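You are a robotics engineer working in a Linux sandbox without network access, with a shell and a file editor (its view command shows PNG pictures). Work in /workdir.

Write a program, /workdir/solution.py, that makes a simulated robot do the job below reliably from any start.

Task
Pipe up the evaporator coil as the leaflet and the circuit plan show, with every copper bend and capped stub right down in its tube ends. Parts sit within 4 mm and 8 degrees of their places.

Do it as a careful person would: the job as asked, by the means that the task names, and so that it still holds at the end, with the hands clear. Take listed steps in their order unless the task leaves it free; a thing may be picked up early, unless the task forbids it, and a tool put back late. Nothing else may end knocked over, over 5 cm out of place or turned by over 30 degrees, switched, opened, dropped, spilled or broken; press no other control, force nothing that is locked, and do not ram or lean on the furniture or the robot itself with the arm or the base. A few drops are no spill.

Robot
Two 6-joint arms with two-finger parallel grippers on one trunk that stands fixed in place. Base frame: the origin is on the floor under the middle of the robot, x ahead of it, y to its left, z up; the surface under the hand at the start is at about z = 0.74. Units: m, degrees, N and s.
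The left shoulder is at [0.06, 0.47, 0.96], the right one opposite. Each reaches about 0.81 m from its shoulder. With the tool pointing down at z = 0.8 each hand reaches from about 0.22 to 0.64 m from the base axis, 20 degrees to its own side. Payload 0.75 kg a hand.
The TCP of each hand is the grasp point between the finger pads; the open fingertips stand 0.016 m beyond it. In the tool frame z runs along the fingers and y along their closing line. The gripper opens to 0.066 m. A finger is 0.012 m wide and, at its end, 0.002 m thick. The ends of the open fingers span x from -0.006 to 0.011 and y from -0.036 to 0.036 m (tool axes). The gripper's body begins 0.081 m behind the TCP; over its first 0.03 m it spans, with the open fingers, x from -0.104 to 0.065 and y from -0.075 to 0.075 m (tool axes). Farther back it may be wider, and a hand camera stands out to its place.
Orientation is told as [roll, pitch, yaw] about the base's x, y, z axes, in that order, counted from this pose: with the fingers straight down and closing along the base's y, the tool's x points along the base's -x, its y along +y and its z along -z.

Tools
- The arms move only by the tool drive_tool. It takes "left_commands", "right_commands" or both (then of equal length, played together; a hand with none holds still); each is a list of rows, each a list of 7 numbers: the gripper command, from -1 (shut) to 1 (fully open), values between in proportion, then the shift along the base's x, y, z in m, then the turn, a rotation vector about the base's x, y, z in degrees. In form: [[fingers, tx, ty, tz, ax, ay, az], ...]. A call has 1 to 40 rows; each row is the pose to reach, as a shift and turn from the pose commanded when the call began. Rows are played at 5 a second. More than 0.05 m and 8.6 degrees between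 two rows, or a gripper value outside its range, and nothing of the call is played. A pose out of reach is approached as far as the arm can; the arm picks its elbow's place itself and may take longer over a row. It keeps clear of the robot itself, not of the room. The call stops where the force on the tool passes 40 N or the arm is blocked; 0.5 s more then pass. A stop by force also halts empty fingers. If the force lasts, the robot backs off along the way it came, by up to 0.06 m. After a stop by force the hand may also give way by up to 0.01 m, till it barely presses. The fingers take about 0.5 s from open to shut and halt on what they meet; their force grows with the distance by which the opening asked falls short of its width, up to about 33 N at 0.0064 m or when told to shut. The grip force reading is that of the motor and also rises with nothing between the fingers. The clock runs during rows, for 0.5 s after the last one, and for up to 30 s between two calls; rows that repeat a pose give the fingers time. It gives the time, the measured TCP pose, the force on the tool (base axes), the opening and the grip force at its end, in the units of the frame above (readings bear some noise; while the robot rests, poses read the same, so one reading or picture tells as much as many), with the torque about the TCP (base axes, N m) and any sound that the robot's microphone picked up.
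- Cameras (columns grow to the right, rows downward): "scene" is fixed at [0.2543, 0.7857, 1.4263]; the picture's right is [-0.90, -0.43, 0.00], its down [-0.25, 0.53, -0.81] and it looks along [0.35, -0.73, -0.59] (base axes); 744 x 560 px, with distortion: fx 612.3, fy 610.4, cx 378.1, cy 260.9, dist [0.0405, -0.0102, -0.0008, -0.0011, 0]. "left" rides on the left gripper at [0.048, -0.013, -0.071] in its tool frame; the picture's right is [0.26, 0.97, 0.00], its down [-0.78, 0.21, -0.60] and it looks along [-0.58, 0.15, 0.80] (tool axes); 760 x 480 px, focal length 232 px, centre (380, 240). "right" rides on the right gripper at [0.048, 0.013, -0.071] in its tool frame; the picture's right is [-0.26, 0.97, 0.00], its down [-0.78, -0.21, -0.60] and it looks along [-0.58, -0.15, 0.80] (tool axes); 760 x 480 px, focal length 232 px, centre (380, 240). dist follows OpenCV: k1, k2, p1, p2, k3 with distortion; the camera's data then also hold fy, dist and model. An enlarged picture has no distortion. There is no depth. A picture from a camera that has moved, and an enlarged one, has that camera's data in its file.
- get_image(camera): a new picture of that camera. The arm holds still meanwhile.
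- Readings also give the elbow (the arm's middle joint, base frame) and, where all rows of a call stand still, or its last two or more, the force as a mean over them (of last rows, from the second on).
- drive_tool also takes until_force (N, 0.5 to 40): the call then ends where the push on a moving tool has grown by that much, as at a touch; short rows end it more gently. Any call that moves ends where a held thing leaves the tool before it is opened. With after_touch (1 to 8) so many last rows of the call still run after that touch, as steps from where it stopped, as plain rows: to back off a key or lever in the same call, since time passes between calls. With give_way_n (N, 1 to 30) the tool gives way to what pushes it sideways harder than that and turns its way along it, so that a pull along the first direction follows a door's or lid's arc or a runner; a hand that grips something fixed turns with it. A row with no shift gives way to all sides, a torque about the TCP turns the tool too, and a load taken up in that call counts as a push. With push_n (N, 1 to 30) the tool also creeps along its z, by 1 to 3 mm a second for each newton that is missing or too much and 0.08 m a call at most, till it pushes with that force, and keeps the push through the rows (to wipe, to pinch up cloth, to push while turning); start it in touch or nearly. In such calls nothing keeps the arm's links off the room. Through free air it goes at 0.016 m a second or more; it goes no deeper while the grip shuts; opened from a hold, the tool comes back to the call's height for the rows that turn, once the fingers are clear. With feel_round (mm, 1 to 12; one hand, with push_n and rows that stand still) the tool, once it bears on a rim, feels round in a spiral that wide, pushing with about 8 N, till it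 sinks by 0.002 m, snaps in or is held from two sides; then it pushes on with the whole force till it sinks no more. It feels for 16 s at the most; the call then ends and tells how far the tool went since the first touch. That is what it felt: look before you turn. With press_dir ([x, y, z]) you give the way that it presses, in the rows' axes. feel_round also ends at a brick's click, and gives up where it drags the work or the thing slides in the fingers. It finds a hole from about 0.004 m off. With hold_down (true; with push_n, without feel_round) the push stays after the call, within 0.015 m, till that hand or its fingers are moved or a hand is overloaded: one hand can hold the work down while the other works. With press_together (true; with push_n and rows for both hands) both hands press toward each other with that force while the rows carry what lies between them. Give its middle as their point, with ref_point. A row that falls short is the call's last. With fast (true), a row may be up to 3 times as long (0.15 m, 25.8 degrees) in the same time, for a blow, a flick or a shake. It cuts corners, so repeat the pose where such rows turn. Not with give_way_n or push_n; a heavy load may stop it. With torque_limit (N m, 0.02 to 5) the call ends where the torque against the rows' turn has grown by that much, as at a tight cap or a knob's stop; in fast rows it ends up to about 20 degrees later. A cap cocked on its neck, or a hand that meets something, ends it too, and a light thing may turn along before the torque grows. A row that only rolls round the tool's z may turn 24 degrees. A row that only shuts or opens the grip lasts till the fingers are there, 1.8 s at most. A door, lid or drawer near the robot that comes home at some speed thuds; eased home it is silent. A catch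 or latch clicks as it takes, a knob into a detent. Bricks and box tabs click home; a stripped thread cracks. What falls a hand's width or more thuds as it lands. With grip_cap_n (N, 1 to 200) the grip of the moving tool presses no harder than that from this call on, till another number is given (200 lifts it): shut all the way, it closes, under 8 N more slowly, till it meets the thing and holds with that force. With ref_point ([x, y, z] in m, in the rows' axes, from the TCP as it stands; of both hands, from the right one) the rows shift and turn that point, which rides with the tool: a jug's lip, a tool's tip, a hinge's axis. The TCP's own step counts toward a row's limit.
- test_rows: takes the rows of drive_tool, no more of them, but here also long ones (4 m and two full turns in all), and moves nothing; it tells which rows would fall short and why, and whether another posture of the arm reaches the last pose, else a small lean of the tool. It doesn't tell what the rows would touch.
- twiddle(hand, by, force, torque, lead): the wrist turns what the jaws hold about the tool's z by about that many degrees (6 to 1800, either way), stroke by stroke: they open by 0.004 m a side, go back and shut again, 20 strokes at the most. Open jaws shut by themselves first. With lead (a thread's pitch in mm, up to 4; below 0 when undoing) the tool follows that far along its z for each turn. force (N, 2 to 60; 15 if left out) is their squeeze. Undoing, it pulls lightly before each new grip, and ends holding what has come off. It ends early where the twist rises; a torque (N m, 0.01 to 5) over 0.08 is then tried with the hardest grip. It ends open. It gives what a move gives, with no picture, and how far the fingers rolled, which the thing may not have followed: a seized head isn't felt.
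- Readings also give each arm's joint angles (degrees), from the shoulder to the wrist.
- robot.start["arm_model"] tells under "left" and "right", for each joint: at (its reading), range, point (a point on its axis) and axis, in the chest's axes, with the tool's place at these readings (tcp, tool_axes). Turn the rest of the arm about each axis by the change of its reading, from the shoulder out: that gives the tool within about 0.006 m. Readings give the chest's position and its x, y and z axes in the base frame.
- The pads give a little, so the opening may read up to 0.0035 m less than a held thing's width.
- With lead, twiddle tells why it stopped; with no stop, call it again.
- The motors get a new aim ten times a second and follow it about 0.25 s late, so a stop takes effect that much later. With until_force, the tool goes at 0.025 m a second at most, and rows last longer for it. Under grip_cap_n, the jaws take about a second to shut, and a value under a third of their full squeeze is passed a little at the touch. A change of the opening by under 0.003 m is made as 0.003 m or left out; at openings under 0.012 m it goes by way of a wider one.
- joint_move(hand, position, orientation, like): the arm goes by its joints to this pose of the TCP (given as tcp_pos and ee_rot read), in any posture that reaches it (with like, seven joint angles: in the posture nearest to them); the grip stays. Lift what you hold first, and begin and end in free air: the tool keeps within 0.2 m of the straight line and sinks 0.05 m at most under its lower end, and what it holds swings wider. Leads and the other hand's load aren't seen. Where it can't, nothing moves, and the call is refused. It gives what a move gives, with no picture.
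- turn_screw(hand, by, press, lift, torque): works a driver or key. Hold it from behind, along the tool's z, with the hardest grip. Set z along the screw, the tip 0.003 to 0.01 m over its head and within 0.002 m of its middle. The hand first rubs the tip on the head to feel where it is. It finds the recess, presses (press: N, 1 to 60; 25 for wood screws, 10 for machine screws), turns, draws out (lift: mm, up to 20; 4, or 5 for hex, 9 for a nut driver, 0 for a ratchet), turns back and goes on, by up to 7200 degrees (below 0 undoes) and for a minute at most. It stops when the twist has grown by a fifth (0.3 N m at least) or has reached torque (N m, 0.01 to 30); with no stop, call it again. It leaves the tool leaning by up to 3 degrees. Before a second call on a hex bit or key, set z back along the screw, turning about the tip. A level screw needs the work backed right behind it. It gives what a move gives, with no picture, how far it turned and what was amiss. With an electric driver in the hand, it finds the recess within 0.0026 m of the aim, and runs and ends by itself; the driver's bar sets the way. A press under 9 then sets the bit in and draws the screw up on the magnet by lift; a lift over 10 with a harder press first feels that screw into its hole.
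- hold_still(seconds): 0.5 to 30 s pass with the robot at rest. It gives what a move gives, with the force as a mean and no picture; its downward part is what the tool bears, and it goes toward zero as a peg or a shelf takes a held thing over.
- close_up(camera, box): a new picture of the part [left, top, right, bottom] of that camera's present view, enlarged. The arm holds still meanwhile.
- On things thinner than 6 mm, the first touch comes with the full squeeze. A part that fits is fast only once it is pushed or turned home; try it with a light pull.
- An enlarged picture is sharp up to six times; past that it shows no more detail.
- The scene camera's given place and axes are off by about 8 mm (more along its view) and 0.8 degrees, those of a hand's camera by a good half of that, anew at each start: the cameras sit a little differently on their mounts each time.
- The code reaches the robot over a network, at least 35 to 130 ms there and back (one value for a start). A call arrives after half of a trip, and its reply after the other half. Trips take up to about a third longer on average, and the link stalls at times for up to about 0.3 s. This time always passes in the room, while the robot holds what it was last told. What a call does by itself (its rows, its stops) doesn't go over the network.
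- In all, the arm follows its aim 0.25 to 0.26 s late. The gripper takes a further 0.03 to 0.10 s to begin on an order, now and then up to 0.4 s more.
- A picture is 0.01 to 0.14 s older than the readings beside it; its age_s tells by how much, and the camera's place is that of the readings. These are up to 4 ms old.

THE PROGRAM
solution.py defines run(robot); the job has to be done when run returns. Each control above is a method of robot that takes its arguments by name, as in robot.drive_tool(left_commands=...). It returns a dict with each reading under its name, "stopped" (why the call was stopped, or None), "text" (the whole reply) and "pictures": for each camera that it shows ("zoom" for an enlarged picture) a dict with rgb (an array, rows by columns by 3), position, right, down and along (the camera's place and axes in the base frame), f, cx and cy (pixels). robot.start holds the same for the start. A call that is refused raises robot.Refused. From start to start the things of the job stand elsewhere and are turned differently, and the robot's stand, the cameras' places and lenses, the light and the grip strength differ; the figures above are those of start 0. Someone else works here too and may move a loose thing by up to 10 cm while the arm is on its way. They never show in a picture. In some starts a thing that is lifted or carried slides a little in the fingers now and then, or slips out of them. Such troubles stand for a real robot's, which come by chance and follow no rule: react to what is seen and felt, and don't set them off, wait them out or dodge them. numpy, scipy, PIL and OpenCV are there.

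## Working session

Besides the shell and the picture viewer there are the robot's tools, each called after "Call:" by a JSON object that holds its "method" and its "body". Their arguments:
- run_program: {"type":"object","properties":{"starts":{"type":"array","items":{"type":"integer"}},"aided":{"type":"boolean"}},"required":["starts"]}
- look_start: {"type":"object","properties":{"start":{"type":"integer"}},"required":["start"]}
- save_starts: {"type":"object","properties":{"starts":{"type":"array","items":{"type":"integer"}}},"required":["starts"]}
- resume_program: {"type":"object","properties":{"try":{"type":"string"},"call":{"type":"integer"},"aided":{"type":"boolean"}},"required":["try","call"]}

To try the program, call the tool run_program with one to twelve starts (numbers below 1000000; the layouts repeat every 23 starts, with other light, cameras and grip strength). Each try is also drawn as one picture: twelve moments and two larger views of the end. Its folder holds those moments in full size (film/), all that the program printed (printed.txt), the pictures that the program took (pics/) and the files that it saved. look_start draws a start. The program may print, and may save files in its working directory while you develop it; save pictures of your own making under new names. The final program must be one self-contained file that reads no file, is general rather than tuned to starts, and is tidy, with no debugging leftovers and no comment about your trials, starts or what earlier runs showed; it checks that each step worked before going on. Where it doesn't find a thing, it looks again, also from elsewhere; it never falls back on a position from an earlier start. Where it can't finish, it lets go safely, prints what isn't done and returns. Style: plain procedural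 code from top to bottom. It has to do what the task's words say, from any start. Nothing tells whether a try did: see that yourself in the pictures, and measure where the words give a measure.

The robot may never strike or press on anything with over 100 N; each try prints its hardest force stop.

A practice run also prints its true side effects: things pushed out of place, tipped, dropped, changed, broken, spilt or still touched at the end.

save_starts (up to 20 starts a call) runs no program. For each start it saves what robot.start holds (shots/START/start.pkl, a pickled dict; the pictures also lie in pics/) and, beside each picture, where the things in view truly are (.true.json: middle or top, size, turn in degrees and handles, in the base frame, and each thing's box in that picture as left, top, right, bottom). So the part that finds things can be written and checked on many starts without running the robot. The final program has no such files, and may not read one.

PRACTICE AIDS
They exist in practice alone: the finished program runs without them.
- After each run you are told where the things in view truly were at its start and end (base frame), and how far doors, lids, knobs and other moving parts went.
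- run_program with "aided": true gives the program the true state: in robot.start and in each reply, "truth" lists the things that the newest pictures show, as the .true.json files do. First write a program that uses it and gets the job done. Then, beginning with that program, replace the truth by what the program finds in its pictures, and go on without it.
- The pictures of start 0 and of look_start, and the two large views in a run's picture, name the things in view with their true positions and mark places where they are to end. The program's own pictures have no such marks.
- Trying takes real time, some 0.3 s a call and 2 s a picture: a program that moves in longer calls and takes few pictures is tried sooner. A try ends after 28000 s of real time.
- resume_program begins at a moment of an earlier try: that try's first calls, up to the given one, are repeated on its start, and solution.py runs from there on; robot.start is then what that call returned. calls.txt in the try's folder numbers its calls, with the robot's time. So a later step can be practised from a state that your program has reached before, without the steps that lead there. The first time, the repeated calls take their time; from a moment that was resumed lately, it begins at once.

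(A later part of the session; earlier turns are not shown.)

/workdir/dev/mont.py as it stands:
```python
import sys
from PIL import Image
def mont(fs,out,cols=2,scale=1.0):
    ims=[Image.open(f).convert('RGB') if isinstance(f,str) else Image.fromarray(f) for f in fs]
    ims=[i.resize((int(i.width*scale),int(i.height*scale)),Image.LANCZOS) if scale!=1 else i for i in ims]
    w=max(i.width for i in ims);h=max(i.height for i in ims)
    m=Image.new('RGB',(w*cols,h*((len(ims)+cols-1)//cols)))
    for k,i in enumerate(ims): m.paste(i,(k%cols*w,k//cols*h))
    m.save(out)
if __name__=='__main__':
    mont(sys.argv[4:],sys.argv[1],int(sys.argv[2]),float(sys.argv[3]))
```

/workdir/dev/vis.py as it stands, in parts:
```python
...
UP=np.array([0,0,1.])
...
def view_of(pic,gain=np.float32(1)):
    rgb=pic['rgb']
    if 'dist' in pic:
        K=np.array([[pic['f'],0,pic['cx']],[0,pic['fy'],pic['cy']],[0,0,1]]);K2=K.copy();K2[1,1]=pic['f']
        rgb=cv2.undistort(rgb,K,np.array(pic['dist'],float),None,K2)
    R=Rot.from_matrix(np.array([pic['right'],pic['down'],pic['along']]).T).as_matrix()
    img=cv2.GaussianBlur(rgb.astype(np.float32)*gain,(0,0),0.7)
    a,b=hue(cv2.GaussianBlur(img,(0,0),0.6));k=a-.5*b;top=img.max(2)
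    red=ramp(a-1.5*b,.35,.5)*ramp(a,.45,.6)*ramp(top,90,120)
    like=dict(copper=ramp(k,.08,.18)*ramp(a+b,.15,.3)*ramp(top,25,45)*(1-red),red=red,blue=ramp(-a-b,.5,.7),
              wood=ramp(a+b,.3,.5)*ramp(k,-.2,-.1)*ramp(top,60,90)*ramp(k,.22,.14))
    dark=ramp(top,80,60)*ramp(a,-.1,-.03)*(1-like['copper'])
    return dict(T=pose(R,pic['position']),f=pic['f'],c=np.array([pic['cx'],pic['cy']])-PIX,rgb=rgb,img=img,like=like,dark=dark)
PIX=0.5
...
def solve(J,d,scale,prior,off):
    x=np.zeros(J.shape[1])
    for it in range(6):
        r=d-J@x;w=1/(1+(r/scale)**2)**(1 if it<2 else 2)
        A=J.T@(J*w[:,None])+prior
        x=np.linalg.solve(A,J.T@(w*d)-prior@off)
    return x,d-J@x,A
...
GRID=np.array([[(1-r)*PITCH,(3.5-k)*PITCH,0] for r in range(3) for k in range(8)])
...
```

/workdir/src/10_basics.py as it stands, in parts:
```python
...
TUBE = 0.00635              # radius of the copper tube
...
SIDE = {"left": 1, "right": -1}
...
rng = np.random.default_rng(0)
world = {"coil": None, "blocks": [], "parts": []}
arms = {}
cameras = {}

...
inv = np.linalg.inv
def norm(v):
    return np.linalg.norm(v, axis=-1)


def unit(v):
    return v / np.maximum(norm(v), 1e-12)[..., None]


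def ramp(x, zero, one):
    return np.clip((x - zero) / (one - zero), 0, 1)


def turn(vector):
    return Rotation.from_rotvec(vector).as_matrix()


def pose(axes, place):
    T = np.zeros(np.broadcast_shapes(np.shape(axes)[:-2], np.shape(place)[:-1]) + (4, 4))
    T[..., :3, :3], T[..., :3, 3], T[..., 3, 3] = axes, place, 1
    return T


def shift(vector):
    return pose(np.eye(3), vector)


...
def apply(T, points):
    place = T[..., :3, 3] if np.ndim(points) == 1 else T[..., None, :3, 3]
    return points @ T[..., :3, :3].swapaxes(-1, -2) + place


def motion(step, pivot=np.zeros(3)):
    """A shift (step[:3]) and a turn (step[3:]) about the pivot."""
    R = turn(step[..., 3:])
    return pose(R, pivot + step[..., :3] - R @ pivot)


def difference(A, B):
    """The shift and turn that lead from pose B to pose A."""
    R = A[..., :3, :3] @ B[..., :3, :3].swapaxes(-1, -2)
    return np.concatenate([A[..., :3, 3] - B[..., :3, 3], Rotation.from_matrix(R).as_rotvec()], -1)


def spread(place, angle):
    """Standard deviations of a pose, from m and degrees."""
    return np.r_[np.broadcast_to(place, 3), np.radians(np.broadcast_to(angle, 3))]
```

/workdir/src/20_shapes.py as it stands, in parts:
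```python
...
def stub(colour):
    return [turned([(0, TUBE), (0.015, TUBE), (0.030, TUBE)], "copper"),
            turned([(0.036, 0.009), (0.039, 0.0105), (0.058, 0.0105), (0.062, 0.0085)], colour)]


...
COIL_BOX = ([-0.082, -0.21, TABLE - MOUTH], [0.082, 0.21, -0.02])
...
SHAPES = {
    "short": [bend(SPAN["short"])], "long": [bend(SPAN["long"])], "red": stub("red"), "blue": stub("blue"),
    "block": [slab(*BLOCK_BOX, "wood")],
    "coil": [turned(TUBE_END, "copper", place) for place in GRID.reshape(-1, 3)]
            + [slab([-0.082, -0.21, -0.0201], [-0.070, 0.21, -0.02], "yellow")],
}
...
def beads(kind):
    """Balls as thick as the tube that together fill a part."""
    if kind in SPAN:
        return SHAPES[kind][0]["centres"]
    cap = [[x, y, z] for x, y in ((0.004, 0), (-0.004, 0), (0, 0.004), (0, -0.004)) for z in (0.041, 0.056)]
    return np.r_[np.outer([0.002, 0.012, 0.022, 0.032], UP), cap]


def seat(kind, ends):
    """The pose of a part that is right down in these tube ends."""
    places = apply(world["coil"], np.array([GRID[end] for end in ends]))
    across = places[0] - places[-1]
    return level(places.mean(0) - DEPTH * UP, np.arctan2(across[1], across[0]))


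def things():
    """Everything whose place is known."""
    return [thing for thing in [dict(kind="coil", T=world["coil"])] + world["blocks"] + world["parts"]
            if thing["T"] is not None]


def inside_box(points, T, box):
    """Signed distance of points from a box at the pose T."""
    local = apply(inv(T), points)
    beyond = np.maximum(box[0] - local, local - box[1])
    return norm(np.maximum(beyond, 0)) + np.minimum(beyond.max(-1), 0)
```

View /workdir/pics/a.png

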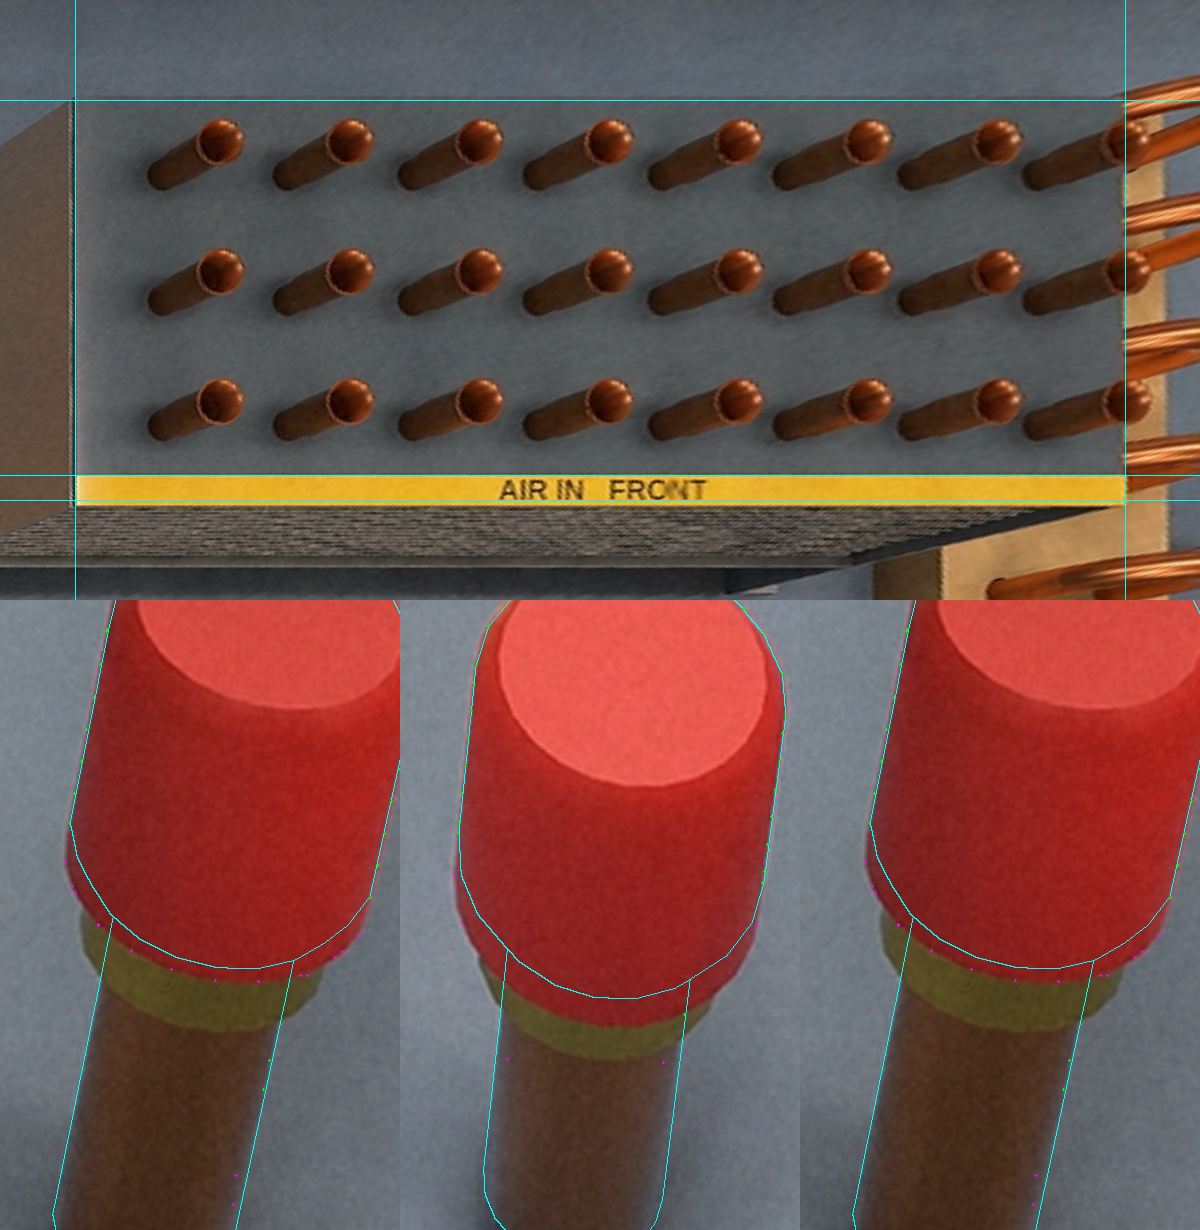

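```bash
cd /workdir; python3 - <<'E'
s=open('src/20_shapes.py').read()
s=s.replace('(0.015, TUBE), (0.030, TUBE)','(0.013, TUBE), (0.027, TUBE)').replace('(0.036, 0.009), (0.039, 0.0105)','(0.034, 0.009), (0.036, 0.0105)')
open('src/20_shapes.py','w').write(s)
E
cat > src/30_vision.py <<'E'
# ---------------------------------------------------------------- pictures

def hues(image):
    """Red over green and green over blue, as logarithms, which shade leaves alone."""
    log = np.log(image + 8)
    return log[..., 0] - log[..., 1], log[..., 1] - log[..., 2]


def white_balance(picture):
    """Gains that give the blue-grey table top the same colour in every camera."""
    image = cv2.blur(picture["rgb"].astype(np.float32), (5, 5))
    a, b = hues(image)
    table = (a < -0.03) & (b < -0.02) & (a > -0.35) & (b > -0.35) & (image[..., 1] > 70)
    gain = np.array([125, 142, 160]) / np.median(image[table], 0) if table.sum() > 2000 else np.ones(3)
    return (gain / gain.mean()).astype(np.float32)


def given_pose(picture):
    axes = np.array([picture["right"], picture["down"], picture["along"]]).T
    return pose(Rotation.from_matrix(axes).as_matrix(), picture["position"])


def view_of(picture, gain, T):
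    """A picture seen from the pose T, with how much each pixel is like each colour."""
    rgb, f, cx, cy = picture["rgb"], picture["f"], picture["cx"], picture["cy"]
    if "dist" in picture:
        lens, ideal = (np.array([[f, 0, cx], [0, fy, cy], [0, 0, 1]]) for fy in (picture["fy"], f))
        rgb = cv2.undistort(rgb, lens, np.array(picture["dist"], float), None, ideal)
    image = cv2.GaussianBlur(rgb.astype(np.float32) * gain, (0, 0), 0.7)
    a, b = hues(cv2.GaussianBlur(image, (0, 0), 0.6))
    rust, light = a - 0.5 * b, image.max(2)
    red = ramp(a - 1.5 * b, 0.35, 0.5) * ramp(a, 0.45, 0.6) * ramp(light, 90, 120)
    copper = ramp(rust, 0.08, 0.18) * ramp(a + b, 0.15, 0.3) * ramp(light, 25, 45) * (1 - red)
    like = dict(red=red, copper=copper, blue=ramp(-a - b, 0.5, 0.7),
                yellow=ramp(b - a, 0.2, 0.4) * ramp(light, 90, 130),
                wood=ramp(a + b, 0.3, 0.5) * ramp(rust, -0.2, -0.1) * ramp(rust, 0.22, 0.14) * ramp(light, 60, 90),
                finger=ramp(light, 80, 60) * ramp(a, -0.1, -0.03) * (1 - copper))
    return dict(T=T, f=f, centre=np.array([cx, cy]) - 0.5, image=image, like=like)


def project(view, points):
    local = apply(inv(view["T"]), points)
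    return view["f"] * local[..., :2] / np.maximum(local[..., 2:], 1e-3) + view["centre"], local[..., 2]


def sample(image, pixels):
    flat = pixels.reshape(-1, 2)
    padded = np.r_[flat, np.zeros((1000 - len(flat) % 1000, 2))].astype(np.float32).reshape(-1, 1000, 2)
    values = cv2.remap(image, padded, None, cv2.INTER_LINEAR).reshape(-1, *image.shape[2:])
    return values[:len(flat)].reshape(pixels.shape[:-1] + image.shape[2:])


def paint(view, bodies):
    """A picture of the number (from 1) of the (thing, body) pair that each pixel should show."""
    labels = np.zeros(view["image"].shape[:2], np.uint8)
    pieces = []
    for number, (thing, body) in enumerate(bodies, 1):
        rings = apply(thing["T"], body["rings"])
        pixels, depth = project(view, rings)
        if depth.min() < 0.01 or (pixels.max((0, 1)) < 0).any() or (pixels.min((0, 1)) > labels.shape[::-1]).any():
            continue
        far = norm((rings[1:] + rings[:-1]).mean(1) / 2 - view["T"][:3, 3]) + 10 * ("radii" not in body)
        corners = np.round(pixels * 16).astype(np.int32)
        pieces += [(far[k], number, corners[k:k + 2].reshape(-1, 2)) for k in range(len(far))]
    for _, number, corners in sorted(pieces, key=lambda piece: -piece[0]):
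        cv2.fillConvexPoly(labels, cv2.convexHull(corners), number, 8, 4)
    return labels


def outline(body, T, eye):
    """Points and directions on a body's sharp edges and on its flanks as seen from the eye."""
    points, tangents = [body["edge"]], [body["tangent"]]
    if "radii" in body:
        length = norm(np.diff(body["centres"], axis=0))
        at = np.concatenate([k + (np.arange(n) + 0.5) / n for k, n in enumerate(np.round(length / 0.003))])
        k, share = at.astype(int), at[:, None] % 1
        centre, axis, radius = (x[k] * (1 - share) + x[k + 1] * share
                                for x in (body["centres"], body["axes"], body["radii"][:, None]))
        slope = (np.diff(body["radii"])[k] / length[k])[:, None]
        sight = apply(inv(T), eye) - centre
        height = (sight * axis).sum(1, keepdims=True)
        sight -= height * axis
        cos = (radius + slope * height) / np.maximum(norm(sight)[:, None], 1e-6)
        seen = np.abs(cos[:, 0]) < 0.95
        for side in (1, -1):
            out = cos * unit(sight) + side * np.sqrt(np.clip(1 - cos ** 2, 0, 1)) * unit(np.cross(axis, sight))
            points.append((centre + radius * out)[seen])
            tangents.append((axis + slope * out)[seen])
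    return apply(T, np.vstack(points)), np.vstack(tangents) @ T[:3, :3].T


def behind_coil(eye, points):
    if world["coil"] is None:
        return np.zeros(len(points), bool)
    eye, points = (apply(inv(world["coil"]), x) for x in (eye, points))
    crossing = (np.array(COIL_BOX)[:, None] - eye) / (points - eye + 1e-9)
    enter, leave = crossing.min(0).max(1), crossing.max(0).min(1)
    return (enter < leave) & (enter > 0) & (enter < 0.98)


def among(thing, group):
    return any(thing is member for member in group)


def contour(view, group):
    """Where the group's things should stand out in the picture against another colour."""
    bodies = [(thing, body) for thing in group + [t for t in things() if not among(t, group)]
              for body in SHAPES[thing["kind"]] if thing["kind"] != "coil" or thing is group[0] or group[0]["kind"] != "coil"]
    labels = paint(view, bodies)
    colours = np.array([""] + [body["colour"] for _, body in bodies])
    points, tangents, own = [], [], []
    for number, (thing, body) in enumerate(bodies, 1):
        if among(thing, group):
            X, along = outline(body, thing["T"], view["T"][:3, 3])
            shown = X[:, 2] > thing.get("sunk_to", 0)
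            points.append(X[shown]), tangents.append(along[shown]), own.append(np.full(shown.sum(), number))
    points, tangents, own = np.vstack(points), np.vstack(tangents), np.concatenate(own)
    pixels, depth = project(view, points)
    normal = unit(project(view, points + 1e-4 * tangents)[0] - pixels)[:, ::-1] * [1, -1]
    size = np.array(labels.shape[::-1])

    def label(offset):
        column, row = np.round(pixels + offset * normal).clip(0, size - 1).astype(int).T
        return labels[row, column]

    normal[label(2.5) == own] *= -1
    keep = ((depth > 0.02) & (pixels > 4).all(1) & (pixels < size - 5).all(1) & (label(-1.5) == own)
            & (colours[label(1.5)] != colours[own]) & (colours[label(3)] != colours[own])
            & ~behind_coil(view["T"][:3, 3], points))
    found = dict(points=points, pixels=pixels, normal=normal, depth=depth, colour=colours[own])
    return {name: values[keep] for name, values in found.items()}


def edges(view, group, reach):
    """For the group's contour points, how many pixels away the picture's edge lies, within reach m."""
    found = contour(view, group)
    found["reach"] = np.clip(reach * view["f"] / found["depth"], 1.5, 25)
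    widest = np.ceil(found["reach"].max(initial=2)) + 4
    offsets = np.arange(-widest, widest + 0.1, 0.5)
    lines = found["pixels"][:, None] + offsets[:, None] * found["normal"][:, None]
    profile, finger = sample(view["image"], lines), sample(view["like"]["finger"], lines)
    like = np.zeros_like(finger)
    for colour in set(found["colour"]):
        like[found["colour"] == colour] = sample(view["like"][colour], lines[found["colour"] == colour])
    slope, offsets = norm(profile[:, 2:] - profile[:, :-2])[:, 4:-4], offsets[5:-5]
    score = (slope ** 0.3 * (slope > 3) * np.clip(like[:, :-10] - like[:, 10:], 0, 1) * (1 - finger[:, 10:])
             * np.exp(-0.5 * (offsets / found["reach"][:, None]) ** 2))[:, 1:-1]
    score *= (slope[:, 1:-1] >= slope[:, :-2]) & (slope[:, 1:-1] > slope[:, 2:])
    best = score.argmax(1) + 1
    before, peak, after = (slope[np.arange(len(best)), best + k] for k in (-1, 0, 1))
    found["offset"] = offsets[best] + 0.25 * (before - after) / np.minimum(before - 2 * peak + after, -1e-6) + 0.25
    matched = score.max(1) > 0.5
    hidden = finger[:, np.array([-6, 6]) + finger.shape[1] // 2].max(1) > 0.5
    return {name: values[matched] for name, values in found.items()}, int((matched | ~hidden).sum())


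def sensitivity(view, found, pivot):
    """Pixels that each contour point moves along its normal, per shift and turn about the pivot."""
    local, normal = apply(inv(view["T"]), found["points"]), found["normal"]
    pull = np.c_[normal, -(normal * local[:, :2]).sum(1) / local[:, 2]] * view["f"] / local[:, 2:]
    pull = pull @ view["T"][:3, :3].T
    return np.c_[pull, np.cross(found["points"] - pivot, pull)]


def search(views, group, pivot, sigma):
    """The shift and turn, roughly, that lays the group best on its colours."""
    contours = []
    for view in views:
        found = contour(view, group)
        some = rng.permutation(len(found["points"]))[:250]
        contours.append({name: values[some] for name, values in found.items()})
    mean, cover = np.zeros(6), np.diag(sigma ** 2)
    for margin in np.linspace(0.005, 0.0025, 5):
        steps = np.r_[[mean], rng.multivariate_normal(mean, cover, 1000)]
        score = -0.5 * ((steps / sigma) ** 2).sum(1)
        for view, found in zip(views, contours):
            pixels = project(view, apply(motion(steps, pivot), found["points"]))[0]
            out = found["normal"] * (margin * view["f"] / found["depth"])[:, None]
            for colour in set(found["colour"]):
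                inner, outer = (sample(view["like"][colour], (pixels + side * out)[:, found["colour"] == colour])
                                for side in (-1, 1))
                score += (inner * (1 - outer)).sum(1)
        best = steps[np.argsort(-score)[:40]]
        mean, cover = best[:5].mean(0), 1.3 * np.cov(best.T) + 0.003 * np.diag(sigma ** 2)
    return best[0]


def match(views, group, pivot, sigma, rough=False, move_camera=False):
    """Moves the group (or else the camera) till its contour lies on the pictures' edges.

    Returns how many contour points agree in the end, what share of those in sight that is,
    and the information matrix of the result.
    """
    def move(step):
        for item in views if move_camera else group:
            item["T"] = (inv(motion(step, pivot)) if move_camera else motion(step, pivot)) @ item["T"]

    total, prior = np.zeros(6), np.diag(1 / sigma ** 2)
    if rough:
        total = search(views, group, pivot, sigma)
        move(total)
    for reach in (0.003, 0.002, 0.001, 0.001):
        found, in_sight = zip(*(edges(view, group, reach) for view in views))
        rows = np.vstack([sensitivity(view, one, pivot) for view, one in zip(views, found)])
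        offset, reach_px = (np.concatenate([one[name] for one in found]) for name in ("offset", "reach"))
        scale, step = np.maximum(0.8, reach_px / 3), np.zeros(6)
        for power in (1, 1, 2, 2, 2, 2):
            weighted = rows.T / (1 + ((offset - rows @ step) / scale) ** 2) ** power
            information = weighted @ rows + prior
            step = np.linalg.solve(information, weighted @ offset - prior @ total)
        move(step)
        total = total + step
    agree = int((np.abs(offset - rows @ step) < 1.5 * scale).sum())
    return dict(count=agree, share=agree / max(sum(in_sight), 1), information=information)


E
python3 - <<'E'
import re
s=open('/workdir/src/30_vision.py').read()
s=s.replace('''              for body in SHAPES[thing["kind"]] if thing["kind"] != "coil" or thing is group[0] or group[0]["kind"] != "coil"]''','''              for body in SHAPES[thing["kind"]]]''')
s=s.replace('''    if world["coil"] is None:
        return np.zeros(len(points), bool)
    eye, points = (apply(inv(world["coil"]), x) for x in (eye, points))''','''    eye, points = (apply(inv(coil["T"]), x) for x in (eye, points))''')
open('/workdir/src/30_vision.py','w').write(s)
s=open('/workdir/src/10_basics.py').read()
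s=s.replace('''world = {"coil": None, "blocks": [], "parts": []}
arms = {}
cameras = {}''','''coil = {"kind": "coil", "T": None}
blocks, parts, arms, cameras = [], [], {}, {}''')
open('/workdir/src/10_basics.py','w').write(s)
s=open('/workdir/src/20_shapes.py').read()
s=s.replace('world["coil"], np','coil["T"], np').replace('''[dict(kind="coil", T=world["coil"])] + world["blocks"] + world["parts"]
            if thing''','''[coil] + blocks + parts if thing''')
open('/workdir/src/20_shapes.py','w').write(s)
E
cat > src/40_arm.py <<'E'
# ---------------------------------------------------------------- the arms

UPPER, KINK, FORE, HAND = np.hypot(0.3, 0.05955), np.arctan2(0.05955, 0.3), 0.3, 0.1997
TOOL_DOWN = np.diag([-1.0, 1.0, -1.0])
LOWEST = np.radians([-120, -70, 29, -125, 14, -165])
HIGHEST = np.radians([120, 66, 150, 125, 120, 165])
WIDE, AJAR, SHUT = 0.066, 0.03, 0.0
# How far an arm may be from its readings: its base, its camera's mount,
# the zero of each joint, and how each joint yields per N m of load.
ERROR_SIGMA = np.r_[spread([0.03, 0.03, 0.004], [0.4, 0.4, 2]), spread(0.005, 0.5),
                    np.radians([0.7, 0.7, 0.7, 2.5, 2.5, 2.5, 0.01, 0.1, 0.1, 0.6, 0.6, 0.6])]


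def shoulder(hand):
    return np.array([0.06, 0.47 * SIDE[hand], 0.96])


def about(axis, angle):
    return turn(np.multiply.outer(angle, np.eye(3)[axis]))


def forward(hand, q):
    """The tool's pose, the elbow's and wrist's places, and gravity's torque on each joint."""
    waist = about(2, q[..., 0])
    upper, fore = waist @ about(1, q[..., 1] + KINK), waist @ about(1, q[..., 1] + q[..., 2])
    rolled = fore @ about(2, q[..., 3])
    axes = rolled @ about(1, q[..., 4]) @ about(2, q[..., 5])
    elbow = shoulder(hand) + UPPER * upper[..., 2]
    wrist = elbow + FORE * fore[..., 2]
    on_wrist = axes[..., 2] - 0.05 * axes[..., 0]
    on_elbow = on_wrist + 3.3 * fore[..., 2]
    on_shoulder = on_elbow + 5 * upper[..., 2]
    hinges = np.stack([waist[..., 2], waist[..., 1], waist[..., 1], fore[..., 2], rolled[..., 1], axes[..., 2]], -2)
    levers = np.stack([on_shoulder, on_shoulder, on_elbow, on_wrist, on_wrist, on_wrist], -2)
    return pose(axes, wrist + HAND * axes[..., 2]), elbow, wrist, -np.cross(hinges, levers)[..., 2]


def backward(hand, T):
    wrist = T[..., :3, 3] - HAND * T[..., :3, 2] - shoulder(hand)
    reach = norm(wrist)
    lean, heading = np.arccos(wrist[..., 2] / reach), np.arctan2(wrist[..., 1], wrist[..., 0])
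    inner = np.arccos(np.clip((reach ** 2 + UPPER ** 2 - FORE ** 2) / (2 * reach * UPPER), -1, 1))
    outer = np.arccos(np.clip((reach ** 2 - UPPER ** 2 + FORE ** 2) / (2 * reach * FORE), -1, 1))
    W = (about(2, heading) @ about(1, lean + outer)).swapaxes(-1, -2) @ T[..., :3, :3]
    return np.stack([heading, lean - inner - KINK, inner + outer + KINK, np.arctan2(W[..., 1, 2], W[..., 0, 2]),
                     np.arccos(np.clip(W[..., 2, 2], -1, 1)), np.arctan2(W[..., 2, 1], -W[..., 2, 0])], -1)


def base(hand, errors=None):
    return motion((arms[hand]["errors"] if errors is None else errors)[:6], np.array([0.55, 0, 0.9]))


def modelled_tool(hand, q, errors):
    return base(hand, errors) @ forward(hand, q + errors[12:18] + errors[18:] * forward(hand, q)[3])[0]


def mount(hand, errors=None):
    return arms[hand]["mount"] @ motion((arms[hand]["errors"] if errors is None else errors)[6:12])


def tool(hand, q=None):
    """Where the tool truly is at the joint readings q, or now."""
    arm = arms[hand]
    return arm["fix"] @ modelled_tool(hand, arm["q"] if q is None else q, arm["errors"])


def joints(hand, T):
    """The joint readings at which the tool truly is at T."""
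    errors = arms[hand]["errors"]
    q = backward(hand, inv(arms[hand]["fix"] @ base(hand)) @ T)
    return q - errors[12:18] - errors[18:] * forward(hand, q)[3]


def calibrate(hand):
    """Fits the arm's errors to all the places from which its camera has seen the coil."""
    arm = arms[hand]
    q, seen, weight = (np.array(column) for column in zip(*arm["sightings"]))

    def misfit(errors):
        off = difference(modelled_tool(hand, q, errors) @ mount(hand, errors), seen)
        return np.einsum("nij,nj->ni", weight, off)

    for _ in range(3):
        off = misfit(arm["errors"])
        slopes = np.stack([(misfit(arm["errors"] + d) - off) / 1e-3 for d in 1e-3 * np.diag(ERROR_SIGMA)], -1)
        trust = 1 / np.sqrt(1 + (off ** 2).sum(1, keepdims=True) / 25)
        rows = np.r_[(slopes * trust[..., None]).reshape(-1, 24), np.eye(24)]
        wanted = np.r_[(off * trust).ravel(), arm["errors"] / ERROR_SIGMA]
        arm["errors"] = arm["errors"] - ERROR_SIGMA * np.linalg.lstsq(rows, wanted, rcond=None)[0]


def read_pose(reply, hand):
    axes = Rotation.from_euler("xyz", reply[hand + "_ee_rot"], degrees=True).as_matrix() @ TOOL_DOWN
    return pose(axes, reply[hand + "_tcp_pos"])


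def take_readings(reply):
    for hand, arm in arms.items():
        arm["q"], arm["opening"] = backward(hand, read_pose(reply, hand)), reply[hand + "_opening"]


def set_up(robot):
    for name, picture in robot.start["pictures"].items():
        cameras[name] = dict(gain=white_balance(picture), picture=picture, T=given_pose(picture))
    for hand in SIDE:
        T = read_pose(robot.start, hand)
        arms[hand] = dict(mount=inv(T) @ cameras[hand]["T"], errors=np.zeros(24), fix=np.eye(4), sightings=[],
                          way=np.zeros(6), trim=np.zeros((6, 2)), doubt=np.tile(TRIM_DOUBT, (6, 1, 1)),
                          asked=WIDE, holds=None)
    take_readings(robot.start)
    for hand, arm in arms.items():
        arm["command"] = forward(hand, arm["q"] - lag(hand, arm["q"], arm["way"]))[0]


# The joints sag under gravity and trail their command by their friction. Both are
# allowed for in each row, and a small Kalman filter trims them after each move.
SAG = np.radians([0, 0.17, 0.18, 0.45, 0.35, 0])
FRICTION = np.radians([0.26, 0.1, 0.42, 0.12, 0.1, 0.12])
FRICTION_PER_LOAD = np.radians([0, 0.1, 0, 0, 0, 0])
SCATTER = np.radians([0.06, 0.08, 0.1, 0.2, 0.17, 0.2])
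TRIM_DOUBT = np.diag(np.radians([0.3, 0.12]) ** 2)


def lag(hand, q, way):
    """Reading less command, for joints that last turned the given way (1 or -1)."""
    load, trim = forward(hand, q)[3], arms[hand]["trim"]
    return SAG * load + trim[:, 0] - way * (FRICTION + FRICTION_PER_LOAD * np.abs(load) + trim[:, 1])


def trim_lag(hand, travelled):
    arm = arms[hand]
    surprise = arm["q"] - backward(hand, arm["command"]) - lag(hand, arm["q"], arm["way"])
    arm["doubt"] = arm["doubt"] + TRIM_DOUBT * np.clip(travelled / 1.5, 0.02, 0.5)
    row = np.c_[np.ones(6), -arm["way"]]
    reach = np.einsum("jab,jb->ja", arm["doubt"], row)
    gain = reach / ((reach * row).sum(1) + SCATTER ** 2)[:, None]
    arm["trim"] = arm["trim"] + gain * surprise[:, None]
    arm["doubt"] = arm["doubt"] - gain[:, :, None] * reach[:, None]


def play(robot, hand, commands, **options):
    """Sends the commanded poses as rows; returns why the arm stopped early, or None."""
    arm = arms[hand]
    for first in range(0, len(commands), 22):
        steps = difference(commands[first:first + 22], arm["command"])
        rows = np.c_[np.full(len(steps), arm["asked"] / 0.033 - 1), steps[:, :3], np.degrees(steps[:, 3:])]
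        reply = robot.drive_tool(**{hand + "_commands": rows.tolist()}, **options)
        take_readings(reply)
        arm["command"] = commands[first:first + 22][-1]
        if reply["stopped"]:
            arm["command"] = forward(hand, arm["q"] - lag(hand, arm["q"], 0))[0]
            return reply["stopped"]
    return None


def follow(robot, hand, path, touching=False, **options):
    """Takes the joints along a path of readings, one row for each."""
    arm = arms[hand]
    start, ways = arm["q"], []
    for k in range(len(path)):
        ahead = path[min(k + 2, len(path) - 1)] - (path[k - 1] if k else start)
        arm["way"] = np.where(np.abs(ahead) > SCATTER, np.sign(ahead), arm["way"])
        ways.append(arm["way"])
    path, ways = np.vstack([start, path]), np.vstack([0.8 * ways[0], ways])
    commands = np.concatenate([[arm["command"]], forward(hand, path - lag(hand, path, ways))[0]])
    rows = []
    for a, b in zip(commands, commands[1:]):
        step = difference(b, a)
        n = int(max(norm(step[:3]) / 0.045, norm(step[3:]) / np.radians(6.5))) + 1
        rows += [motion(step * (k + 1) / n, a[:3, 3]) @ a for k in range(n)]
    stopped = play(robot, hand, np.array(rows), **options)
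    if not stopped and not touching:
        trim_lag(hand, norm(arm["q"] - start))
    return stopped


def line(start, goal, count):
    shares = np.linspace(0, 1, count + 1)[1:, None]
    step = difference(goal, start)
    return pose(turn(shares * step[3:]) @ start[:3, :3], start[:3, 3] + shares * step[:3])


def move(robot, hand, goal, stride=0.008, **options):
    """Moves the tool along a straight line, by about stride for each row."""
    step = difference(goal, tool(hand))
    count = int((norm(step[:3]) + 0.1 * norm(step[3:])) / stride) + 1
    return follow(robot, hand, joints(hand, line(tool(hand), goal, count)), **options)


def settle(robot, hand, goal, within=0.0008, point=np.zeros(3)):
    """Moves till a point of the tool is within that distance of where the goal puts it."""
    for _ in range(5):
        if norm(apply(tool(hand), point) - apply(goal, point)) < within:
            return True
        if move(robot, hand, goal):
            return False
    return norm(apply(tool(hand), point) - apply(goal, point)) < 2 * within


def set_fingers(robot, hand, opening):
    arms[hand]["asked"] = opening
    play(robot, hand, np.array([arms[hand]["command"]] * 2))


E
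```

```text
(no output)
```

```bash
cd /workdir; python3 dev/mont.py pics/a.png 2 1.0 shots/3/pics/000_scene.png shots/9/pics/000_scene.png shots/5/pics/000_scene.png shots/2/pics/000_scene.png
```

```text
(no output)
```

View /workdir/pics/a.png

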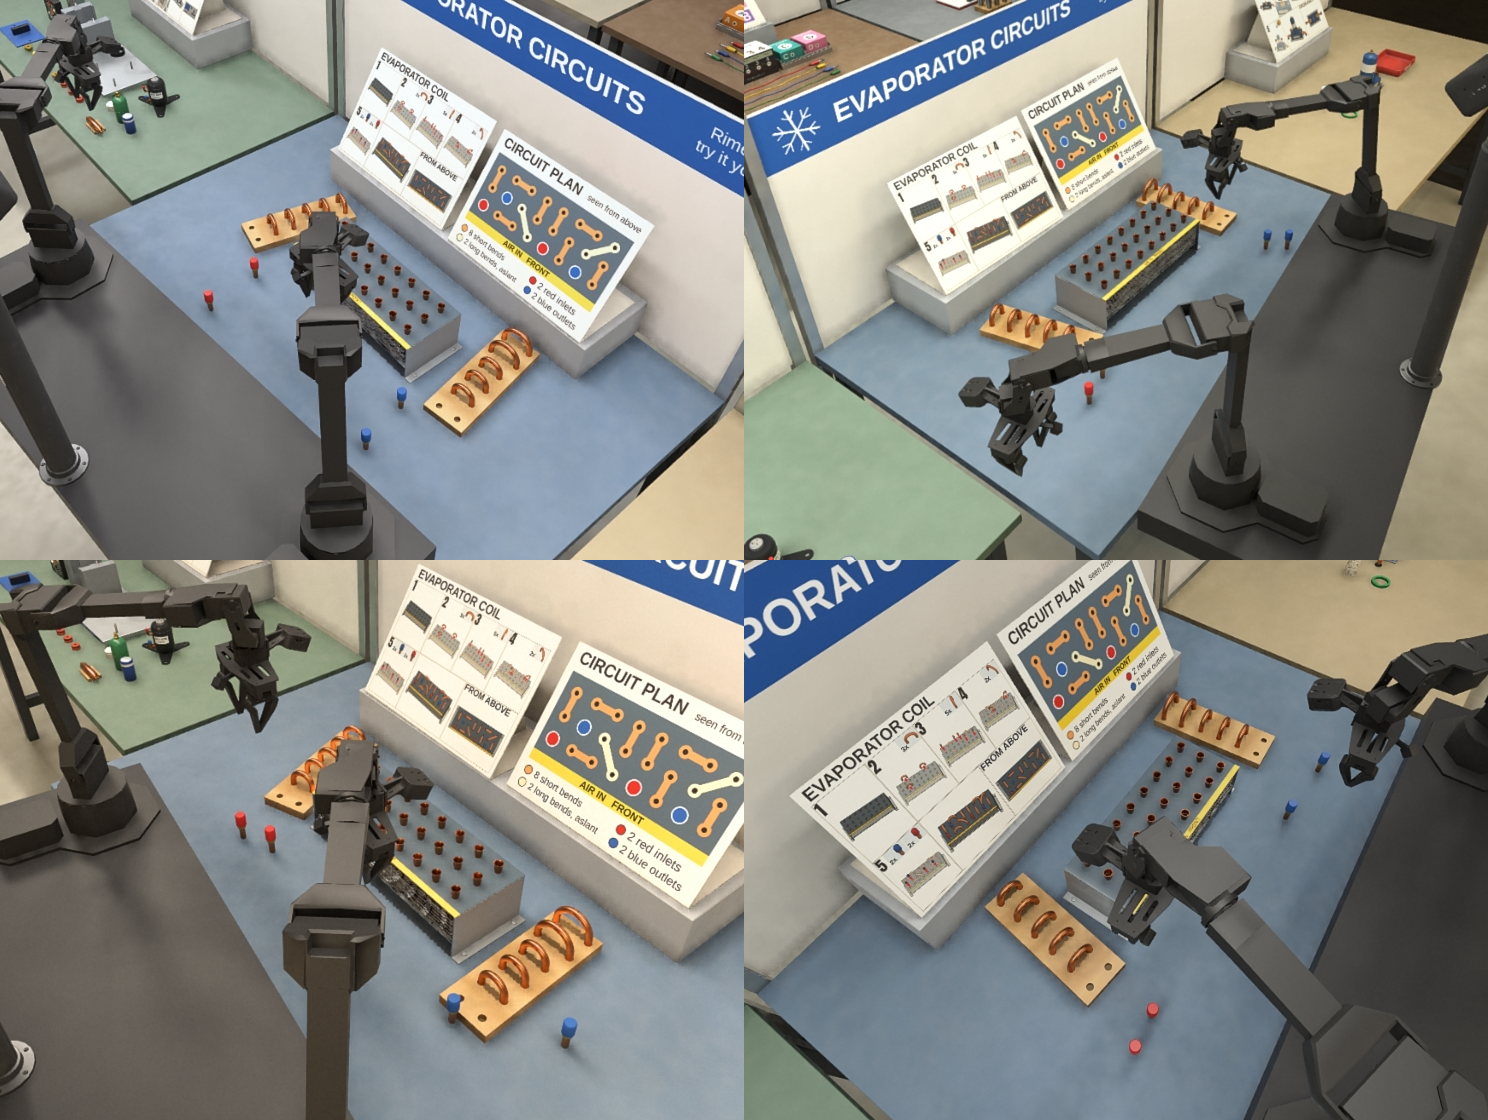

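```bash
cd /workdir; python3 - <<'E'
import sys,pickle; sys.path.insert(0,'/workdir/dev')
from vis import *
coils=pickle.load(open('dev/coils.pkl','rb'))
def back(st,uv,z):
    v=view_of(pickle.load(open(f'shots/{st}/start.pkl','rb'))['pictures']['scene'])
    d=v['T'][:3,:3]@np.r_[(np.array(uv)-v['c'])/v['f'],1];p=v['T'][:3,3]+d*(z-v['T'][2,3])/d[2]
    return p.round(3),apply(inv(flat(*coils[st][:2],0,coils[st][2])),p).round(3)
print('edge',back(3,(200,325),.833),back(3,(436,550),.833),back(9,(1137-744,512),.833),back(5,(290,1090-560),.833),back(2,(1300-744,960-560),.833),sep='\n')
print('stand',back(3,(604,345),.84),back(3,(331,152),.84),back(9,(945-744,307),.84),back(9,(1177-744,178),.84),back(5,(697,930-560),.84),back(2,(940-744,925-560),.84),back(2,(1180-744,680-560),.84),sep='\n')
print('table',back(3,(744,395),.74),back(3,(60,228),.74),back(3,(333,117),.74),back(9,(817-744,362),.74),back(9,(1100-744,555),.74),sep='\n')
E
cat > src/50_plan.py <<'E'
# ---------------------------------------------------------------- keeping clear

TABLE_BOX = ([-2, -2, 0], [2, 2, TABLE])
PLATFORM_BOX = ([-1, -1, 0], [0.205, 1, 0.838])
# Cross-sections of a finger in mm: z, then x from and to, then y from and to beyond the opening.
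FINGER = [(14, 0, 9, 0, 3), (10, -3, 10, 0.5, 4.5), (4, -6, 11, 1, 7), (-4, -9, 13, 2, 10), (-13, -13, 14, 3, 14),
          (-25, -18, 16, 4, 20), (-40, -24, 22, 5, 26), (-54, -30, 28, 6, 28), (-70, -21, 20, 7, 28)]


def hand_balls(hand, opening):
    """Balls (x, y, z, radius) in the tool's frame that fill the hand and its camera."""
    balls = [(x, side * (500 * opening + (y0 + y1) / 2), z, (y1 - y0) / 2)
             for side in (1, -1) for z, x0, x1, y0, y1 in FINGER
             for x in np.linspace(x0 + (y1 - y0) / 2, x1 - (y1 - y0) / 2, 3)]
    balls += [(x, y, z, 10) for x in (-12, 8) for z in (-86, -97) for y in np.linspace(-67, 67, 9)]
    balls += [(x, y * SIDE[hand], z, r) for x, y, z, r in ((52, -14, -81, 14), (36, -10, -84, 7), (24, -6, -86, 7))]
    balls += [(x, 0, z, r) for x, z, r in ((22, -100, 14), (-30, -97, 14), (-88, -116, 32), (-55, -125, 14),
                                           (-10, -122, 32), (0, -160, 40), (0, -200, 40))]
    return np.array(balls) / 1000


def arm_balls(hand, T, opening=None, load=None):
    """Centres and radii of balls that fill the arm, and a part at the poses load, for tool poses T."""
    balls = hand_balls(hand, max(arms[hand]["opening"], arms[hand]["asked"]) if opening is None else opening)
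    _, elbow, wrist, _ = forward(hand, backward(hand, inv(base(hand)) @ T))
    links = [wrist + share * (elbow - wrist) for share in np.linspace(0.15, 1, 7)]
    links += [elbow + share * (shoulder(hand) - elbow) for share in np.linspace(0.2, 1, 5)]
    centres = [apply(T, balls[:, :3]), apply(base(hand), np.stack(links, -2))]
    radii = [balls[:, 3], np.full(len(links), 0.04)]
    if load is not None:
        centres.append(apply(T @ load["grip"], beads(load["kind"])))
        radii.append(np.full(len(beads(load["kind"])), TUBE))
    return np.concatenate(centres, -2), np.concatenate(radii)


def trees(centres, radii):
    sizes = np.array([0.004, TUBE, 0.011, 0.015, 0.033, 0.041])
    group = np.searchsorted(sizes, radii)
    return [(cKDTree(centres[group == k]), sizes[k]) for k in set(group)]


def obstacles(hand, without=(), other_arm=True):
    """What the hand has to keep clear of: sets of equal balls, and boxes."""
    rims = GRID.reshape(-1, 1, 3) + [[x, y, -0.006] for x, y in ((0.003, 0), (-0.003, 0), (0, 0.003), (0, -0.003))]
    points = [apply(coil["T"], rims.reshape(-1, 3))]
    points += [apply(part["T"], beads(part["kind"])) for part in parts
               if part["T"] is not None and not among(part, without) and part is not arms[hand]["holds"]]
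    balls = [(cKDTree(np.vstack(points)), TUBE)]
    if other_arm:
        balls += trees(*arm_balls(OTHER[hand], tool(OTHER[hand])))
    boxes = [(coil["T"], COIL_BOX), (coil["T"], STAND_BOX), (np.eye(4), TABLE_BOX)]
    return balls, boxes + [(block["T"], BLOCK_BOX) for block in blocks]


def distance(points, around):
    balls, boxes = around
    return np.min([tree.query(points, distance_upper_bound=0.1)[0] - radius for tree, radius in balls]
                  + [inside_box(points, T, box) for T, box in boxes], 0)


def clearance(hand, T, around, opening=None, load=None):
    centres, radii = arm_balls(hand, T, opening, load)
    platform = inside_box(centres, base(hand), PLATFORM_BOX)
    return (np.minimum(distance(centres, around), platform) - radii).min(-1)


def strain(hand, T):
    """0 where the arm takes a pose with ease, more near its limits and infinite beyond them."""
    q = joints(hand, T)
    room = np.minimum(q - LOWEST, HIGHEST - q)
    return np.where(room.min(-1) > 0, (ramp(room, np.radians(20), 0) ** 2).sum(-1), np.inf)


def through(waypoints):
    """Joint readings along straight legs between waypoints, easing in and out."""
    weights = np.array([0.8, 0.7, 0.6, 0.45, 0.45, 0.35])
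    marks = np.r_[0, np.cumsum(norm(np.diff(waypoints, axis=0) * weights))]
    time = np.linspace(0, 1, int(marks[-1] / 0.04) + 4)[1:]
    done = marks[-1] * (time - 0.12 * np.sin(2 * np.pi * time) * min(1, 0.4 / max(marks[-1], 1e-6)))
    return np.array([np.interp(done, marks, joint) for joint in np.transpose(waypoints)]).T


def route(hand, goal):
    """A path of joint readings from here to the goal that keeps clear, or None."""
    around, load = obstacles(hand), arms[hand]["holds"]
    ends = np.array([tool(hand), goal])
    at_ends = clearance(hand, ends, around, load=load)

    def is_clear(waypoints):
        path = through(waypoints)
        T = tool(hand, np.r_[path, (path + np.r_[waypoints[:1], path[:-1]]) / 2])
        from_ends = norm(T[:, None, :3, 3] - ends[:, :3, 3])
        needed = np.minimum(0.025, (np.minimum(0.6 * at_ends, at_ends) - 0.001 + 0.15 * from_ends).min(1))
        return (clearance(hand, T, around, load=load) > needed).all()

    first, last = arms[hand]["q"], joints(hand, goal)
    if is_clear([first, last]):
        return through([first, last])
    back = unit((shoulder(hand) - ends[:, :3, 3]) * [1, 1, 0])
    for attempt in range(80):
        rise, retreat = rng.uniform(0, 0.06 + 0.002 * attempt, (2, 2, 1))
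        vias = shift(rise * UP + retreat * back + rng.normal(0, 0.0006 * attempt, (2, 3))) @ ends
        vias[:, 2, 3] = np.maximum(vias[:, 2, 3], rng.uniform(0.85, 1.03))
        waypoints = [first, *joints(hand, vias).clip(LOWEST, HIGHEST), last]
        if is_clear(waypoints):
            return through(waypoints)
    return None


def travel(robot, hand, goal):
    """Takes the tool to the goal by a way that keeps clear; tells whether it got there."""
    arms[hand]["fix"] = np.eye(4)
    path = route(hand, goal)
    stopped = path is None or follow(robot, hand, path)
    carry_along()
    return not stopped


def carry_along():
    for hand, arm in arms.items():
        if arm["holds"] is not None:
            arm["holds"]["T"] = tool(hand) @ arm["holds"]["grip"]


# ---------------------------------------------------------------- grasps

PAD = np.array([0.003, 0, 0.004])       # where in the tool's frame the tube's middle is held
grasp_sets = {}


def directions(count):
    z, angle = np.linspace(-1, 1, count), np.arange(count) * np.pi * (3 - 5 ** 0.5)
    return np.c_[np.sqrt(1 - z * z) * np.cos(angle), np.sqrt(1 - z * z) * np.sin(angle), z]


def grasps(kind):
    """Tool poses in a part's frame that hold it, and how poor a hold each is."""
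    if kind not in grasp_sets:
        if kind in SPAN:
            shape, chosen = SHAPES[kind][0], [1, 3, 5, 6, 8, 10, 12, 14, 15, 17, 19]
            places, tangents = shape["centres"][chosen], shape["axes"][chosen]
            off_centre = np.abs(np.array(chosen) - 10) / 6
        else:
            places, tangents, off_centre = np.outer([0.048, 0.012], UP), np.array([UP, UP]), np.array([0, 1.0])
        poses, costs = [], []
        for place, tangent, off in zip(places, tangents, off_centre):
            z = directions(900)
            z = z[np.abs(z @ tangent) < (0.8 if kind in SPAN else 0.998)]
            for side in (1, -1):
                y = side * unit(np.cross(z, tangent))
                axes = np.stack([np.cross(y, z), y, z], -1)
                poses.append(pose(axes, place - axes @ PAD))
                askew = np.arccos(np.abs(y[:, 1])) * (kind in SPAN)
                costs.append(off ** 2 + 2 * askew ** 2 + 0.5 * (z @ tangent) ** 2)
        poses, costs = np.concatenate(poses), np.concatenate(costs)
        balls = hand_balls("left", width(kind) + 0.008)[6:]
        gaps = cKDTree(beads(kind)).query(apply(poses, balls[:, :3]), distance_upper_bound=0.06)[0]
        free = (gaps - TUBE - balls[:, 3]).min(1) > 0.001
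        grasp_sets[kind] = poses[free], costs[free]
    return grasp_sets[kind]


def width(kind):
    return 2 * TUBE if kind in SPAN else 0.021


def grasp_costs(hand, kind, T, around, rise):
    """What each grasp costs with the part at T and, raised by rise, above it; infinite where it can't be."""
    poses = T @ grasps(kind)[0]
    costs = np.full(len(poses), np.inf)
    some = np.flatnonzero(poses[:, 2, 2] < 0.1)
    effort = np.maximum(strain(hand, poses[some]), strain(hand, shift(rise * UP) @ poses[some]))
    some, effort = some[np.isfinite(effort)], effort[np.isfinite(effort)]
    if len(some):
        room = clearance(hand, poses[some], around, width(kind) + 0.012)
        tilt = np.arccos(-poses[some, 2, 2])
        costs[some] = np.where(room > 0.0015, effort + 0.5 * tilt ** 2 + 3 * ramp(room, 0.008, 0) ** 2, np.inf)
    return costs


def vantages(hand, point, near, far, count=400):
    """Tool poses within reach and in the clear from which the hand's camera has the point in view."""
    sight = unit(rng.normal(size=(count, 3)) * [1, 1, 0.5] - UP + 0.5 * unit(point - shoulder(hand)))
    y = unit(np.cross(sight, UP) + rng.normal(0, 0.35, (count, 3)))
    y = unit(y - sight * (y * sight).sum(1, keepdims=True))
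    axes = np.stack([np.cross(-y, sight), -y, sight], -1) @ about(1, np.radians(12))
    T = pose(axes, point - sight * rng.uniform(near, far, (count, 1)) - axes @ mount(hand)[:3, 3])
    T = T[strain(hand, T) < 0.5]
    return T[clearance(hand, T, obstacles(hand), WIDE) > 0.04] if len(T) else T


E
```

```text
edge
(array([0.144, 0.122, 0.833]), array([-0.383,  0.139,  0.833]))
(array([ 0.139, -0.592,  0.833]), array([-0.326, -0.573,  0.833]))
(array([0.16 , 0.624, 0.833]), array([-0.464,  0.617,  0.833]))
(array([ 0.132, -0.251,  0.833]), array([-0.467, -0.25 ,  0.833]))
(array([0.208, 0.187, 0.833]), array([-0.376,  0.113,  0.833]))
stand
(array([ 0.73 , -0.539,  0.84 ]), array([ 0.258, -0.468,  0.84 ]))
(array([0.761, 0.372, 0.84 ]), array([0.209, 0.442, 0.84 ]))
(array([0.809, 0.357, 0.84 ]), array([0.215, 0.444, 0.84 ]))
(array([ 0.566, -0.399,  0.84 ]), array([ 0.08 , -0.339,  0.84 ]))
(array([ 0.829, -0.333,  0.84 ]), array([ 0.214, -0.422,  0.84 ]))
(array([0.793, 0.48 , 0.84 ]), array([0.197, 0.431, 0.84 ]))
(array([ 0.729, -0.322,  0.84 ]), array([ 0.167, -0.373,  0.84 ]))
table
(array([ 0.913, -0.802,  0.74 ]), array([ 0.463, -0.715,  0.74 ]))
(array([0.11 , 0.733, 0.74 ]), array([-0.471,  0.745,  0.74 ]))
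(array([0.967, 0.597, 0.74 ]), array([0.395, 0.684, 0.74 ]))
(array([1.034, 0.573, 0.74 ]), array([0.408, 0.689, 0.74 ]))
(array([0.206, 0.683, 0.74 ]), array([-0.428,  0.682,  0.74 ]))
```

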